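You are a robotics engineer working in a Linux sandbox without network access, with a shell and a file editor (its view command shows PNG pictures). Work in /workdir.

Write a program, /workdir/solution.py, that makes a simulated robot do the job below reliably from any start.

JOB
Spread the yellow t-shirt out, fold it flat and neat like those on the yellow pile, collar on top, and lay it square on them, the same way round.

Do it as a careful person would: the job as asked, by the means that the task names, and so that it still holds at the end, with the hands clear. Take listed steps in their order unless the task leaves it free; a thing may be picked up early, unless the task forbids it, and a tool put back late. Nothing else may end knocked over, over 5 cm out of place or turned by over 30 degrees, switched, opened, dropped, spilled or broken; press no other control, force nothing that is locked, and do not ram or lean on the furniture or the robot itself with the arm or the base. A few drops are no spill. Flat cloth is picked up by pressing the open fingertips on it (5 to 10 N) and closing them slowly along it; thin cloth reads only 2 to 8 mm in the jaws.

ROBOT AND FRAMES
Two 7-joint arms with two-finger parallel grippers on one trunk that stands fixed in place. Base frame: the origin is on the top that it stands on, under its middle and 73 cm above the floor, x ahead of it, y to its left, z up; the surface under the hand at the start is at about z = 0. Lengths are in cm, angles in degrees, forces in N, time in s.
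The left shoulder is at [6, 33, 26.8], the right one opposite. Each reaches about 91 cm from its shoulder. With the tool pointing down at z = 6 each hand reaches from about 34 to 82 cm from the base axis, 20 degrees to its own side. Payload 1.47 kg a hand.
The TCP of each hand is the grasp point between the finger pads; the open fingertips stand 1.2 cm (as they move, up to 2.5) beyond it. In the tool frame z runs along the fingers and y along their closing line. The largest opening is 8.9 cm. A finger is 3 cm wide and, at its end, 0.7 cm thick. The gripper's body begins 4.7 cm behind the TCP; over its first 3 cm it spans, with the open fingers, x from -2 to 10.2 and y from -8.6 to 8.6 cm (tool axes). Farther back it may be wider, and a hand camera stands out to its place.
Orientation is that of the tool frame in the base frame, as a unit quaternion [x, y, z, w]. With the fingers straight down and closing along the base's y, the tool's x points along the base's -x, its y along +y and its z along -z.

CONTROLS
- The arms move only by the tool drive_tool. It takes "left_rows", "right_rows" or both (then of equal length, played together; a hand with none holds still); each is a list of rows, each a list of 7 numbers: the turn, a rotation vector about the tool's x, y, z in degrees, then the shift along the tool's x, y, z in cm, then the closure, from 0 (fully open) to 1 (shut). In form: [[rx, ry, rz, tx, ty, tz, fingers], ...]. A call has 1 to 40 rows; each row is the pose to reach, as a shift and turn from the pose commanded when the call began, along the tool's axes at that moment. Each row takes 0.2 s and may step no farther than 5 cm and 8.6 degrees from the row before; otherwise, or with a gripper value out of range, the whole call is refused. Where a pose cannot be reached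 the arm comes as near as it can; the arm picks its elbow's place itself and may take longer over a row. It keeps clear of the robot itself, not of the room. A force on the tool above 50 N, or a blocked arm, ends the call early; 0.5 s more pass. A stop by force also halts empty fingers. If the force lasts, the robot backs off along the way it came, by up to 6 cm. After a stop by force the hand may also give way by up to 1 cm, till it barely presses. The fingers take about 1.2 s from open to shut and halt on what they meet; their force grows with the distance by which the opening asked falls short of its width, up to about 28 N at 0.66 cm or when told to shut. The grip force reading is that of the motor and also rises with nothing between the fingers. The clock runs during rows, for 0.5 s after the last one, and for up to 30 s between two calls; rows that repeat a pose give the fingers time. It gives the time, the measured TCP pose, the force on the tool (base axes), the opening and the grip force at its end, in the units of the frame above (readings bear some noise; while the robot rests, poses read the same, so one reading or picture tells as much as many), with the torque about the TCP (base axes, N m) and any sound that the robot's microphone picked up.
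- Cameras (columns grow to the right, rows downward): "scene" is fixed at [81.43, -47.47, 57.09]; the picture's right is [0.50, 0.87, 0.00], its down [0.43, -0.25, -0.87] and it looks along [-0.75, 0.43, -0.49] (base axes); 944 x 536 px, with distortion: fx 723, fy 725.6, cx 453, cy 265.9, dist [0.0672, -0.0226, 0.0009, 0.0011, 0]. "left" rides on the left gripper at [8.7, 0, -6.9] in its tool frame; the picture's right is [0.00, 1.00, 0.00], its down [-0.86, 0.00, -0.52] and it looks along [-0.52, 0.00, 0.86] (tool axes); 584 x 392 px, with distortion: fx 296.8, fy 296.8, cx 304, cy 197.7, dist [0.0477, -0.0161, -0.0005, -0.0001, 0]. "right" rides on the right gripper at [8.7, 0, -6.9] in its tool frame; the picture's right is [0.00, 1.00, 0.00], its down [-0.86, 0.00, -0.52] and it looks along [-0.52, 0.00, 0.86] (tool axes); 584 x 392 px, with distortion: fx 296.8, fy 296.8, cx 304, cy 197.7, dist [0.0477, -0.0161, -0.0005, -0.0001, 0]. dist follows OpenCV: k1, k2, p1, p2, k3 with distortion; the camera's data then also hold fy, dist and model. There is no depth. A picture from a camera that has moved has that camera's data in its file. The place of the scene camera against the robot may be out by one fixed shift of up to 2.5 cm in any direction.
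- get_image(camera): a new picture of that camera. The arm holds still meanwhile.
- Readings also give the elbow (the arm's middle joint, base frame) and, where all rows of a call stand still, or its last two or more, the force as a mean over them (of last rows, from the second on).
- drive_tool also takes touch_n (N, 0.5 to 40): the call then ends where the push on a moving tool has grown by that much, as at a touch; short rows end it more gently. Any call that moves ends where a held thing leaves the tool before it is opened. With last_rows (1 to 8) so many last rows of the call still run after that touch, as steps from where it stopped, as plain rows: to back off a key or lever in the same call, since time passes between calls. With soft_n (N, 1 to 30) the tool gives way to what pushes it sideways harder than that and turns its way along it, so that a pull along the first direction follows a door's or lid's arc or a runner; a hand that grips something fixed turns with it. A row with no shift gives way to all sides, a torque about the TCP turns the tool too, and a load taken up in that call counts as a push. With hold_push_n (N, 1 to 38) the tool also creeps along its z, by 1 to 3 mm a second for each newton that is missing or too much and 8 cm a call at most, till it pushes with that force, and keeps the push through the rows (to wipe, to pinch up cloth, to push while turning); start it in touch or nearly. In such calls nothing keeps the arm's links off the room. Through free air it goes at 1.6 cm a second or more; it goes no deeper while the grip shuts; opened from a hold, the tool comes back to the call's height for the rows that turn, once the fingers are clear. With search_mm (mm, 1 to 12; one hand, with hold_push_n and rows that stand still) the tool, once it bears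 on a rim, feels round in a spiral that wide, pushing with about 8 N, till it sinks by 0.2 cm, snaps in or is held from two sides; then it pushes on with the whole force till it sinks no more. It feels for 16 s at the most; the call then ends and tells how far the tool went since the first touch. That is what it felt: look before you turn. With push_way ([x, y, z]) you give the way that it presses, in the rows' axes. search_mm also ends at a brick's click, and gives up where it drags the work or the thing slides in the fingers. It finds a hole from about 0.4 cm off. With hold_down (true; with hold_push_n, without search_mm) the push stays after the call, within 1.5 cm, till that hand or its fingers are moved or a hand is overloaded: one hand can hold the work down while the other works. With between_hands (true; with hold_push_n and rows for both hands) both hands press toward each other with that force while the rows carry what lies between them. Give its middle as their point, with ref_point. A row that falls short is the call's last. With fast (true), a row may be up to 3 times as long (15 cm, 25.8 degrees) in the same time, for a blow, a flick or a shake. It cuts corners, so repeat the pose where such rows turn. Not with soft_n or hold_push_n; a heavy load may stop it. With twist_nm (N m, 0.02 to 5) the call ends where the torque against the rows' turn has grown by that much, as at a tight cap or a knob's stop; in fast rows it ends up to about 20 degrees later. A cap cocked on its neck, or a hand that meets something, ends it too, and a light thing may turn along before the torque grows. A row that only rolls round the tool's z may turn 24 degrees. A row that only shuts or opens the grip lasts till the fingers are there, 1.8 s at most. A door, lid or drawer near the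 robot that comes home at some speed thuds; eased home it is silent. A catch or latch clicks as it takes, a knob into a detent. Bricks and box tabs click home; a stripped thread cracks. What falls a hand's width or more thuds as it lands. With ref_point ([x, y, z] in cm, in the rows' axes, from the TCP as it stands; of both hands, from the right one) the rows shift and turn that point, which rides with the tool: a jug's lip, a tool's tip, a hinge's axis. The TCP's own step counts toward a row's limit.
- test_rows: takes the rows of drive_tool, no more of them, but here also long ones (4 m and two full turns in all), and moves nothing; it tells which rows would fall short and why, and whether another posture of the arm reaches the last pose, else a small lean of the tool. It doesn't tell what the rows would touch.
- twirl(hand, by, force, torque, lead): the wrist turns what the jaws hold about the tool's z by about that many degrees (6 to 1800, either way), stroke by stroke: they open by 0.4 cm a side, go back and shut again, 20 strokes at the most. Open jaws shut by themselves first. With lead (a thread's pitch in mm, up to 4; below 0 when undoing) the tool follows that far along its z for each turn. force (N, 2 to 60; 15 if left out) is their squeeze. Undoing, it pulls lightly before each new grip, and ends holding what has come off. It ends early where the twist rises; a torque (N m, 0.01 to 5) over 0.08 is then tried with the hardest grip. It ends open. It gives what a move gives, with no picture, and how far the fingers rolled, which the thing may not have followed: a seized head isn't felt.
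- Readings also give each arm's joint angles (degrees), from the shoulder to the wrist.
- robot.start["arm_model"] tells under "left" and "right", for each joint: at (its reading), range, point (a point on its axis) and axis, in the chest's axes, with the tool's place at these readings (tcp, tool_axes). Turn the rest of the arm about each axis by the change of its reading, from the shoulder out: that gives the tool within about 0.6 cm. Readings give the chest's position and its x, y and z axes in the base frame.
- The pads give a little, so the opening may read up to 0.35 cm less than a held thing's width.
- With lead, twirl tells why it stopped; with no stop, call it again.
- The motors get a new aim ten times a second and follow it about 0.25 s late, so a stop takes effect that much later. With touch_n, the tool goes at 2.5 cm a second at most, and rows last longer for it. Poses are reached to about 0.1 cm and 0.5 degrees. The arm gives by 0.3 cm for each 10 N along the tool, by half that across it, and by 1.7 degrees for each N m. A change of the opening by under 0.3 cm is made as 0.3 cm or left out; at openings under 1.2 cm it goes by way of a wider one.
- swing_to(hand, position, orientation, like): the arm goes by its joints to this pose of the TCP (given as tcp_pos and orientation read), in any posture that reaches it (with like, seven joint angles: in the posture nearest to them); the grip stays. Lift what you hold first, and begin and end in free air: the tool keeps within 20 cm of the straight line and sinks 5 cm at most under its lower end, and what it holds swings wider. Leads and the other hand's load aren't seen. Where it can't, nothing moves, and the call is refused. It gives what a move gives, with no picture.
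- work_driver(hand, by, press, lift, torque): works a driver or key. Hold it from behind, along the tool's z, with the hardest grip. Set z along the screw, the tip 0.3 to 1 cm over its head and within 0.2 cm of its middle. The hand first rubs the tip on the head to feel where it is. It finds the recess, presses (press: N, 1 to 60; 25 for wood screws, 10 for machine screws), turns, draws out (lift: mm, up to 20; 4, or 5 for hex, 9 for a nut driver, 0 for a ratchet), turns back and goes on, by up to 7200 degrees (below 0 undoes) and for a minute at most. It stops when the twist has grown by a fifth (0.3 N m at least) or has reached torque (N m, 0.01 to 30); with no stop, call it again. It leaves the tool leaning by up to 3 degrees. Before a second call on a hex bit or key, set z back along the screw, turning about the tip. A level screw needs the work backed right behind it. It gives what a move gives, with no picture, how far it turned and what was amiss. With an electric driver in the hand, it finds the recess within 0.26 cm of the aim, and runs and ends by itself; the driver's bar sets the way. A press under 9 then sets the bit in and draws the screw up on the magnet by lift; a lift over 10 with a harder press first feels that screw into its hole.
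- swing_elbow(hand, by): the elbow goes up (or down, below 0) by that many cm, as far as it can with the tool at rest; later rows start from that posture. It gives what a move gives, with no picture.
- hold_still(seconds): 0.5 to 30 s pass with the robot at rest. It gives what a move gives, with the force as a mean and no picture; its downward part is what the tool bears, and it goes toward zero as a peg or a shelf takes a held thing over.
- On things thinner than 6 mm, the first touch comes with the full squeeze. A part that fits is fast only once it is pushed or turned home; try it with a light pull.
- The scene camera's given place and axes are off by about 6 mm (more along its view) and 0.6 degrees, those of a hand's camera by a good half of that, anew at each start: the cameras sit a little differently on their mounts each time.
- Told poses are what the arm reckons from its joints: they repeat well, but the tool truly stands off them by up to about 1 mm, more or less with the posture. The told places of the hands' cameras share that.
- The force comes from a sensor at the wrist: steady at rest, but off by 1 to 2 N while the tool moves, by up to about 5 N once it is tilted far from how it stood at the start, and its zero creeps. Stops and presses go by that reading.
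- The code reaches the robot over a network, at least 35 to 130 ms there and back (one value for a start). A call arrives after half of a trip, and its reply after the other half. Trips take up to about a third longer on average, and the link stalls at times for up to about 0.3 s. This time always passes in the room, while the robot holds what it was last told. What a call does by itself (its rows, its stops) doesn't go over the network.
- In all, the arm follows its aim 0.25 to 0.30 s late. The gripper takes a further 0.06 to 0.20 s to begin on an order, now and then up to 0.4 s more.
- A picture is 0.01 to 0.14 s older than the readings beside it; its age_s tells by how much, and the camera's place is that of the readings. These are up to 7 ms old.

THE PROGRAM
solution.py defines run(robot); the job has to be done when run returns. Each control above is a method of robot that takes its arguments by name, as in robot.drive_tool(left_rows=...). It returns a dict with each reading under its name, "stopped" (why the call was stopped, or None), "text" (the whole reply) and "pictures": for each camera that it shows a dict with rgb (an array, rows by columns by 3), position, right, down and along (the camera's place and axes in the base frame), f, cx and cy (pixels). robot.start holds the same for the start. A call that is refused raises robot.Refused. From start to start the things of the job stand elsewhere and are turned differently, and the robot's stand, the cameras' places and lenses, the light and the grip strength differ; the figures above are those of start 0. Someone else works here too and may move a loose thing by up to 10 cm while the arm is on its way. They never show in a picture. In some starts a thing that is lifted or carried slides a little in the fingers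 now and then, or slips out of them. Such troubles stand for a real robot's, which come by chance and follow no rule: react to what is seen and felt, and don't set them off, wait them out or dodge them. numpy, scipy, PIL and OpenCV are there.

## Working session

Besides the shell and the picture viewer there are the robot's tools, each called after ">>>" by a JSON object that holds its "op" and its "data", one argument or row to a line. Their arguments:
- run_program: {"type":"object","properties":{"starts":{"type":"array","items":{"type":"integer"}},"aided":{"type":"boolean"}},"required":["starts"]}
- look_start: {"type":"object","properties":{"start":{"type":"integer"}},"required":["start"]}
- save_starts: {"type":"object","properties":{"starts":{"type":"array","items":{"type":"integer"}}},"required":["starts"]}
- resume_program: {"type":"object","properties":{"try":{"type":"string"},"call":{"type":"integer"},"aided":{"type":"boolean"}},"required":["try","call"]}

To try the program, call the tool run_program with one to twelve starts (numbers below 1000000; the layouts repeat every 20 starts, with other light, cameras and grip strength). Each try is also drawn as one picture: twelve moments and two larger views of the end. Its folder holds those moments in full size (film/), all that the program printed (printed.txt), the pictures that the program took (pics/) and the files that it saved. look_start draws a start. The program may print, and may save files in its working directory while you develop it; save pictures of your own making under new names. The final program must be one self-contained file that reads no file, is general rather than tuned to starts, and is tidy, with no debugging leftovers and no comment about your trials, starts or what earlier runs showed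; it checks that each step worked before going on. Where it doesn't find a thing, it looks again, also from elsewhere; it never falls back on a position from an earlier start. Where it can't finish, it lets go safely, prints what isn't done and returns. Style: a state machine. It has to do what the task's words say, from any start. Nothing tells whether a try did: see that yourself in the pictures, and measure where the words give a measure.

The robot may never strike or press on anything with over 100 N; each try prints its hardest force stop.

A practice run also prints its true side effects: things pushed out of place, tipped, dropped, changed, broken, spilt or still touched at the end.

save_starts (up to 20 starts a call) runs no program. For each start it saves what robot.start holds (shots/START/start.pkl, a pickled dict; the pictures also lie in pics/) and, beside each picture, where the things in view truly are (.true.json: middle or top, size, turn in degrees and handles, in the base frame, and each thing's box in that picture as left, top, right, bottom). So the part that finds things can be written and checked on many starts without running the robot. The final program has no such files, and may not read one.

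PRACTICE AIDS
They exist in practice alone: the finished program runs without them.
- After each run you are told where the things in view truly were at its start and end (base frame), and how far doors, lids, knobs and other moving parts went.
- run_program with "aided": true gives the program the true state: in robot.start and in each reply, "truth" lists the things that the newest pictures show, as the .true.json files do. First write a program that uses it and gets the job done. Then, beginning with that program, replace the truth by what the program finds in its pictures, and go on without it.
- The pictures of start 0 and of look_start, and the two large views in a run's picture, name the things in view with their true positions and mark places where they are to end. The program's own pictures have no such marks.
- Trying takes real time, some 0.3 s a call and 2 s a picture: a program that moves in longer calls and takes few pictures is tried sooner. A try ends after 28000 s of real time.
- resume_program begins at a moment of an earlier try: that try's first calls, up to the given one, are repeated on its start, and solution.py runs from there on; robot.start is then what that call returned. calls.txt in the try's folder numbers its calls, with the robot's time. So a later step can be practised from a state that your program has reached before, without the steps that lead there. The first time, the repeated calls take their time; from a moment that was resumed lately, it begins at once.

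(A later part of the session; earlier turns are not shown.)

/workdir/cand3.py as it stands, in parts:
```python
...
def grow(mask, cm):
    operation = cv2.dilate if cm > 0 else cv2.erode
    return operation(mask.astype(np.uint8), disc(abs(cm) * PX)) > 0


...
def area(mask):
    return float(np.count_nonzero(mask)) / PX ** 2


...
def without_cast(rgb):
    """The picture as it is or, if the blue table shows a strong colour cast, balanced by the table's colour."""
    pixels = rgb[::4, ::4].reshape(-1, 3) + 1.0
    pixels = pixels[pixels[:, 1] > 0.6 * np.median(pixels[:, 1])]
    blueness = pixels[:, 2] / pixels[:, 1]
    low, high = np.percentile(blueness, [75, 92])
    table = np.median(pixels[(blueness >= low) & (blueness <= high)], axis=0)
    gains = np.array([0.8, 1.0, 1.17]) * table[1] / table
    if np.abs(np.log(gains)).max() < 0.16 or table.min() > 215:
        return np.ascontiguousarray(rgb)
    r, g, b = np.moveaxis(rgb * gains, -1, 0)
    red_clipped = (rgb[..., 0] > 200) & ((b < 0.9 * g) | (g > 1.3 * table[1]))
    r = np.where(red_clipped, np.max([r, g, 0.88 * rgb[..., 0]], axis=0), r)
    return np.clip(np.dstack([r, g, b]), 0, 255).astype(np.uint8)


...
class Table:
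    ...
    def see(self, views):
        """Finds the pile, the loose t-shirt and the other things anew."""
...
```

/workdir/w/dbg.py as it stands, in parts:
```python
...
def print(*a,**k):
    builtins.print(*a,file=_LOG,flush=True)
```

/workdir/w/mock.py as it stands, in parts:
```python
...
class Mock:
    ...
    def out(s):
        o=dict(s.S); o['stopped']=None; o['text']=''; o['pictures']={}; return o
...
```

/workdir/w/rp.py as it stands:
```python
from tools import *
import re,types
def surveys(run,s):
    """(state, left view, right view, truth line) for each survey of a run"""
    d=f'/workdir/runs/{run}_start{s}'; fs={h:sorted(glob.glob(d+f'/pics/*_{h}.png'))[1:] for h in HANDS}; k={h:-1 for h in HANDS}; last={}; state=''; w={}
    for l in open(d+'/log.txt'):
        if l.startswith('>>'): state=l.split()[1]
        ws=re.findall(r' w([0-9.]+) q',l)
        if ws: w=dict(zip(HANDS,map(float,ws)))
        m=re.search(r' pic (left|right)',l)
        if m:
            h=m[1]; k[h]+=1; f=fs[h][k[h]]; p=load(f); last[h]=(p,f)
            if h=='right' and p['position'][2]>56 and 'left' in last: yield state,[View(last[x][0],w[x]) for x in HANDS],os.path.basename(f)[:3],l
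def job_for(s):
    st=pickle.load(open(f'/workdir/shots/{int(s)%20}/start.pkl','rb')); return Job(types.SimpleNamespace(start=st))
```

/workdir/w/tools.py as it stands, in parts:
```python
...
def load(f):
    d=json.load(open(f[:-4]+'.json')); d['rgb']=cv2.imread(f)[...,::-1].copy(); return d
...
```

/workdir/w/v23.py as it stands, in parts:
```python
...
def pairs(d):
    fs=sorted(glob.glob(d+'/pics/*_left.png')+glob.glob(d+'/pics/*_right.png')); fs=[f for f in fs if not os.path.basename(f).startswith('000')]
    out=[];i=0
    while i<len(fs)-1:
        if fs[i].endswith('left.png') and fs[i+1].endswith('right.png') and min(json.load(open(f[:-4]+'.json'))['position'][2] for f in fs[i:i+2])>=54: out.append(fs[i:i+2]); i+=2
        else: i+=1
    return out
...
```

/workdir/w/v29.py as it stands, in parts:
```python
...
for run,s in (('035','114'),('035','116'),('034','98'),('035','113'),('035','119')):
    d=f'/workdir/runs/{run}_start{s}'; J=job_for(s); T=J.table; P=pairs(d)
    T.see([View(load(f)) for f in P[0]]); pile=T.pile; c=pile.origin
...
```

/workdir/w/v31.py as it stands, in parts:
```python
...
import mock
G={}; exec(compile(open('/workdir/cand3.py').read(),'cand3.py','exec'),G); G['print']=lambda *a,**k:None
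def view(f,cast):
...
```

>>> {"op": "resume_program", "data": {
  "try": "035_start112",
  "call": 1
}}

```text
start 112: the program ran to its end; ended at 144 s after 57 calls; force stops 0; side effects: none; picture: runs/036_start112/film.png
truly, at the start (base frame, cm): yellow t-shirt middle [30.8, -11.5, 2.8], its own corners (two of the hem, then the upper outer ends) [[26.6, -14.4, 0.2], [28.8, -8.6, 0.2], [25.0, -6.5, 1.0], [32.1, -18.2, 0.1]], the middle of its top edge [36.8, -9.6, 1.5], 20% lying open; gift candle tin middle [47.0, -44.0, 2.3], turned -90.0 degrees; candle tin lid middle [38.0, -44.0, 0.7], turned -90.0 degrees; gift candle middle [56.0, -44.0, 1.8], turned -90.0 degrees; leaf cloth middle [28.4, -61.2, 2.1], its own corners [[18.4, -60.0, 1.0], [27.3, -57.9, 0.1], [43.9, -54.9, 1.0], [28.4, -72.2, 0.2]], 28% lying open; pink gift tray middle [58.0, -62.5, 1.5], turned -90.0 degrees; folded yellow t-shirt middle [30.5, 25.4, 3.1], turned -77.0 degrees; folded yellow t-shirt middle [30.7, 25.2, 1.0], turned -80.0 degrees
truly, at the end (base frame, cm): yellow t-shirt middle [42.6, -9.8, 0.4], its own corners (two of the hem, then the upper outer ends) [[56.9, -30.1, 0.3], [30.1, -28.6, 0.8], [18.3, 0.3, 0.5], [67.2, 0.7, 0.8]], the middle of its top edge [42.6, 9.4, 0.3], 91% lying open
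Not done: the t-shirt is not spread out.
```

```bash
cd /workdir; cp cand3.py solution.py; grep -n "^TIME_" solution.py; cat w/o3.txt; ls -td runs/* | head -1
```

```text
907:TIME_LIMIT = 2400.0
908:TIME_TO_START_OVER = 1100.0
110 None draw_out take_edge smooth_hem fold_sides turn_strip fold_in_half stack [50.8 -6.6] -8
110 right draw_out take_edge smooth_hem fold_sides turn_strip fold_in_half stack [50.8 -6.6] -8
110 left draw_out take_edge smooth_hem fold_sides turn_strip fold_in_half stack [50.8 -6.6] -8
117 None draw_out take_edge take_edge take_edge take_edge take_edge take_edge^ smooth_hem fold_sides turn_strip fold_in_half stack [50.5 -7.1] -10
Traceback (most recent call last):
  File "/workdir/w/v31.py", line 18, in <module>
    print(s,cast,' '.join(out),np.round(J.shape.origin,1),round(J.shape.angle),flush=True)
                                        ^^^^^^^^^^^^^^
AttributeError: 'NoneType' object has no attribute 'origin'
runs/036_start112
```

```bash
cd /workdir/w; export OMP_NUM_THREADS=1 OPENBLAS_NUM_THREADS=1; cat > v32.py <<'E'
from v23 import *
import mock
src=open('/workdir/cand3.py').read()
for fac in sys.argv[1:]:
    G={}; exec(compile(src.replace('0.88 * rgb[..., 0]',fac+' * rgb[..., 0]'),'c','exec'),G)
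    def view(f,cast):
        p=load(f)
        if cast and f.endswith('right.png'): p['rgb']=np.clip(p['rgb']*np.array([1.62,0.96,0.70]),0,255).astype(np.uint8)
        return G['View'](p)
    o=[]
    for run,s,cast,ks in (('036','112',0,(0,-1)),('035','117',1,(0,-6,-4,-1)),('035','106',1,(0,-4,-1))):
        P=pairs(f'/workdir/runs/{run}_start{s}'); T=G['Job'](mock.Mock(int(s)%20)).table
        for k in ks:
            V=[view(f,cast) for f in P[k]]; T.see(V)
            o.append((s,k,area(T.map.rainbow&grow(T.shirt,-1)) if T.shirt is not None else None))
        o.append(('pile',area(G['Map'](V[1:],4.0).rainbow&grow(T.pile.mask,-1.5))))
    print(fac,o,flush=True)
E
(timeout 75 python v32.py 0.88 > o1.txt 2>&1 &); timeout 75 python v32.py 1.0; while pgrep -f v32.py >/dev/null; do sleep 1; done; cat o1.txt
```

```text
1.0 [('112', 0, 0.25), ('112', -1, 0.0), ('pile', 24.0625), ('117', 0, 4.25), ('117', -6, 29.1875), ('117', -4, 0.0), ('117', -1, 12.875), ('pile', 4.1875), ('106', 0, 0.0), ('106', -4, 0.0), ('106', -1, 3.25), ('pile', 7.5)]
0.88 [('112', 0, 0.0), ('112', -1, 0.0), ('pile', 13.0), ('117', 0, 0.3125), ('117', -6, 15.625), ('117', -4, 0.0), ('117', -1, 2.0), ('pile', 0.4375), ('106', 0, 0.0), ('106', -4, 0.0), ('106', -1, 1.375), ('pile', 3.9375)]
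```

```bash
cd /workdir; export OMP_NUM_THREADS=1 OPENBLAS_NUM_THREADS=1; sed -i 's/np.max(\[r, g, 0.88 \* rgb\[..., 0\]\], axis=0)/np.max([r, g, rgb[..., 0]], axis=0)/' src/b_see.py; cat src/[a-y]_*.py > solution.py; diff cand3.py solution.py; cp solution.py cand4.py; python -c "import solution; print(solution.TIME_LIMIT, solution.TIME_TO_START_OVER)"; grep -nE "open\(|truth|pickle|imwrite|start ?[0-9]|debug" solution.py; cd w; cat > v33.py <<'E'
from v23 import *
import mock
G={}; exec(compile(open('/workdir/solution.py').read(),'s','exec'),G); G['print']=lambda *a,**k:None
def view(f,cast):
    p=load(f)
    if cast and f.endswith('right.png'): p['rgb']=np.clip(p['rgb']*np.array([1.62,0.96,0.70]),0,255).astype(np.uint8)
    return G['View'](p)
run,s,cast=sys.argv[1],sys.argv[2],int(sys.argv[3]); P=pairs(f'/workdir/runs/{run}_start{s}'); J=G['Job'](mock.Mock(int(s)%20)); out=[]
for k in (range(len(P)) if run=='036' else (0,-4,-3,-2,-1)):
    V=[view(f,cast) for f in P[k]]; J.survey=lambda:V
    st={-1:'inspect_packet',-2:'inspect_strip',-3:'inspect_strip'}.get(k,'inspect_spread')
    if k==-2: J.shape=G['Frame']((0,0),172)
    out.append(getattr(J,st)().__name__)
print(s,cast,out,round(J.openness,2),flush=True)
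E
(timeout 70 python v33.py 035 117 1 > o1.txt 2>&1 &); timeout 35 python v33.py 036 112 0;  timeout 40 python v33.py 035 118 0; while pgrep -f v33.py >/dev/null; do sleep 1; done; cat o1.txt
```

```text
121c121
<     r = np.where(red_clipped, np.max([r, g, 0.88 * rgb[..., 0]], axis=0), r)
---
>     r = np.where(red_clipped, np.max([r, g, rgb[..., 0]], axis=0), r)
2400.0 1100.0
112 0 ['draw_out', 'take_edge'] 0.68
118 0 ['draw_out', 'fold_sides', 'turn_strip', 'fold_in_half', 'stack'] 0.95
117 1 ['draw_out', 'fold_sides', 'turn_strip', 'fold_in_half', 'stack'] 0.94
```

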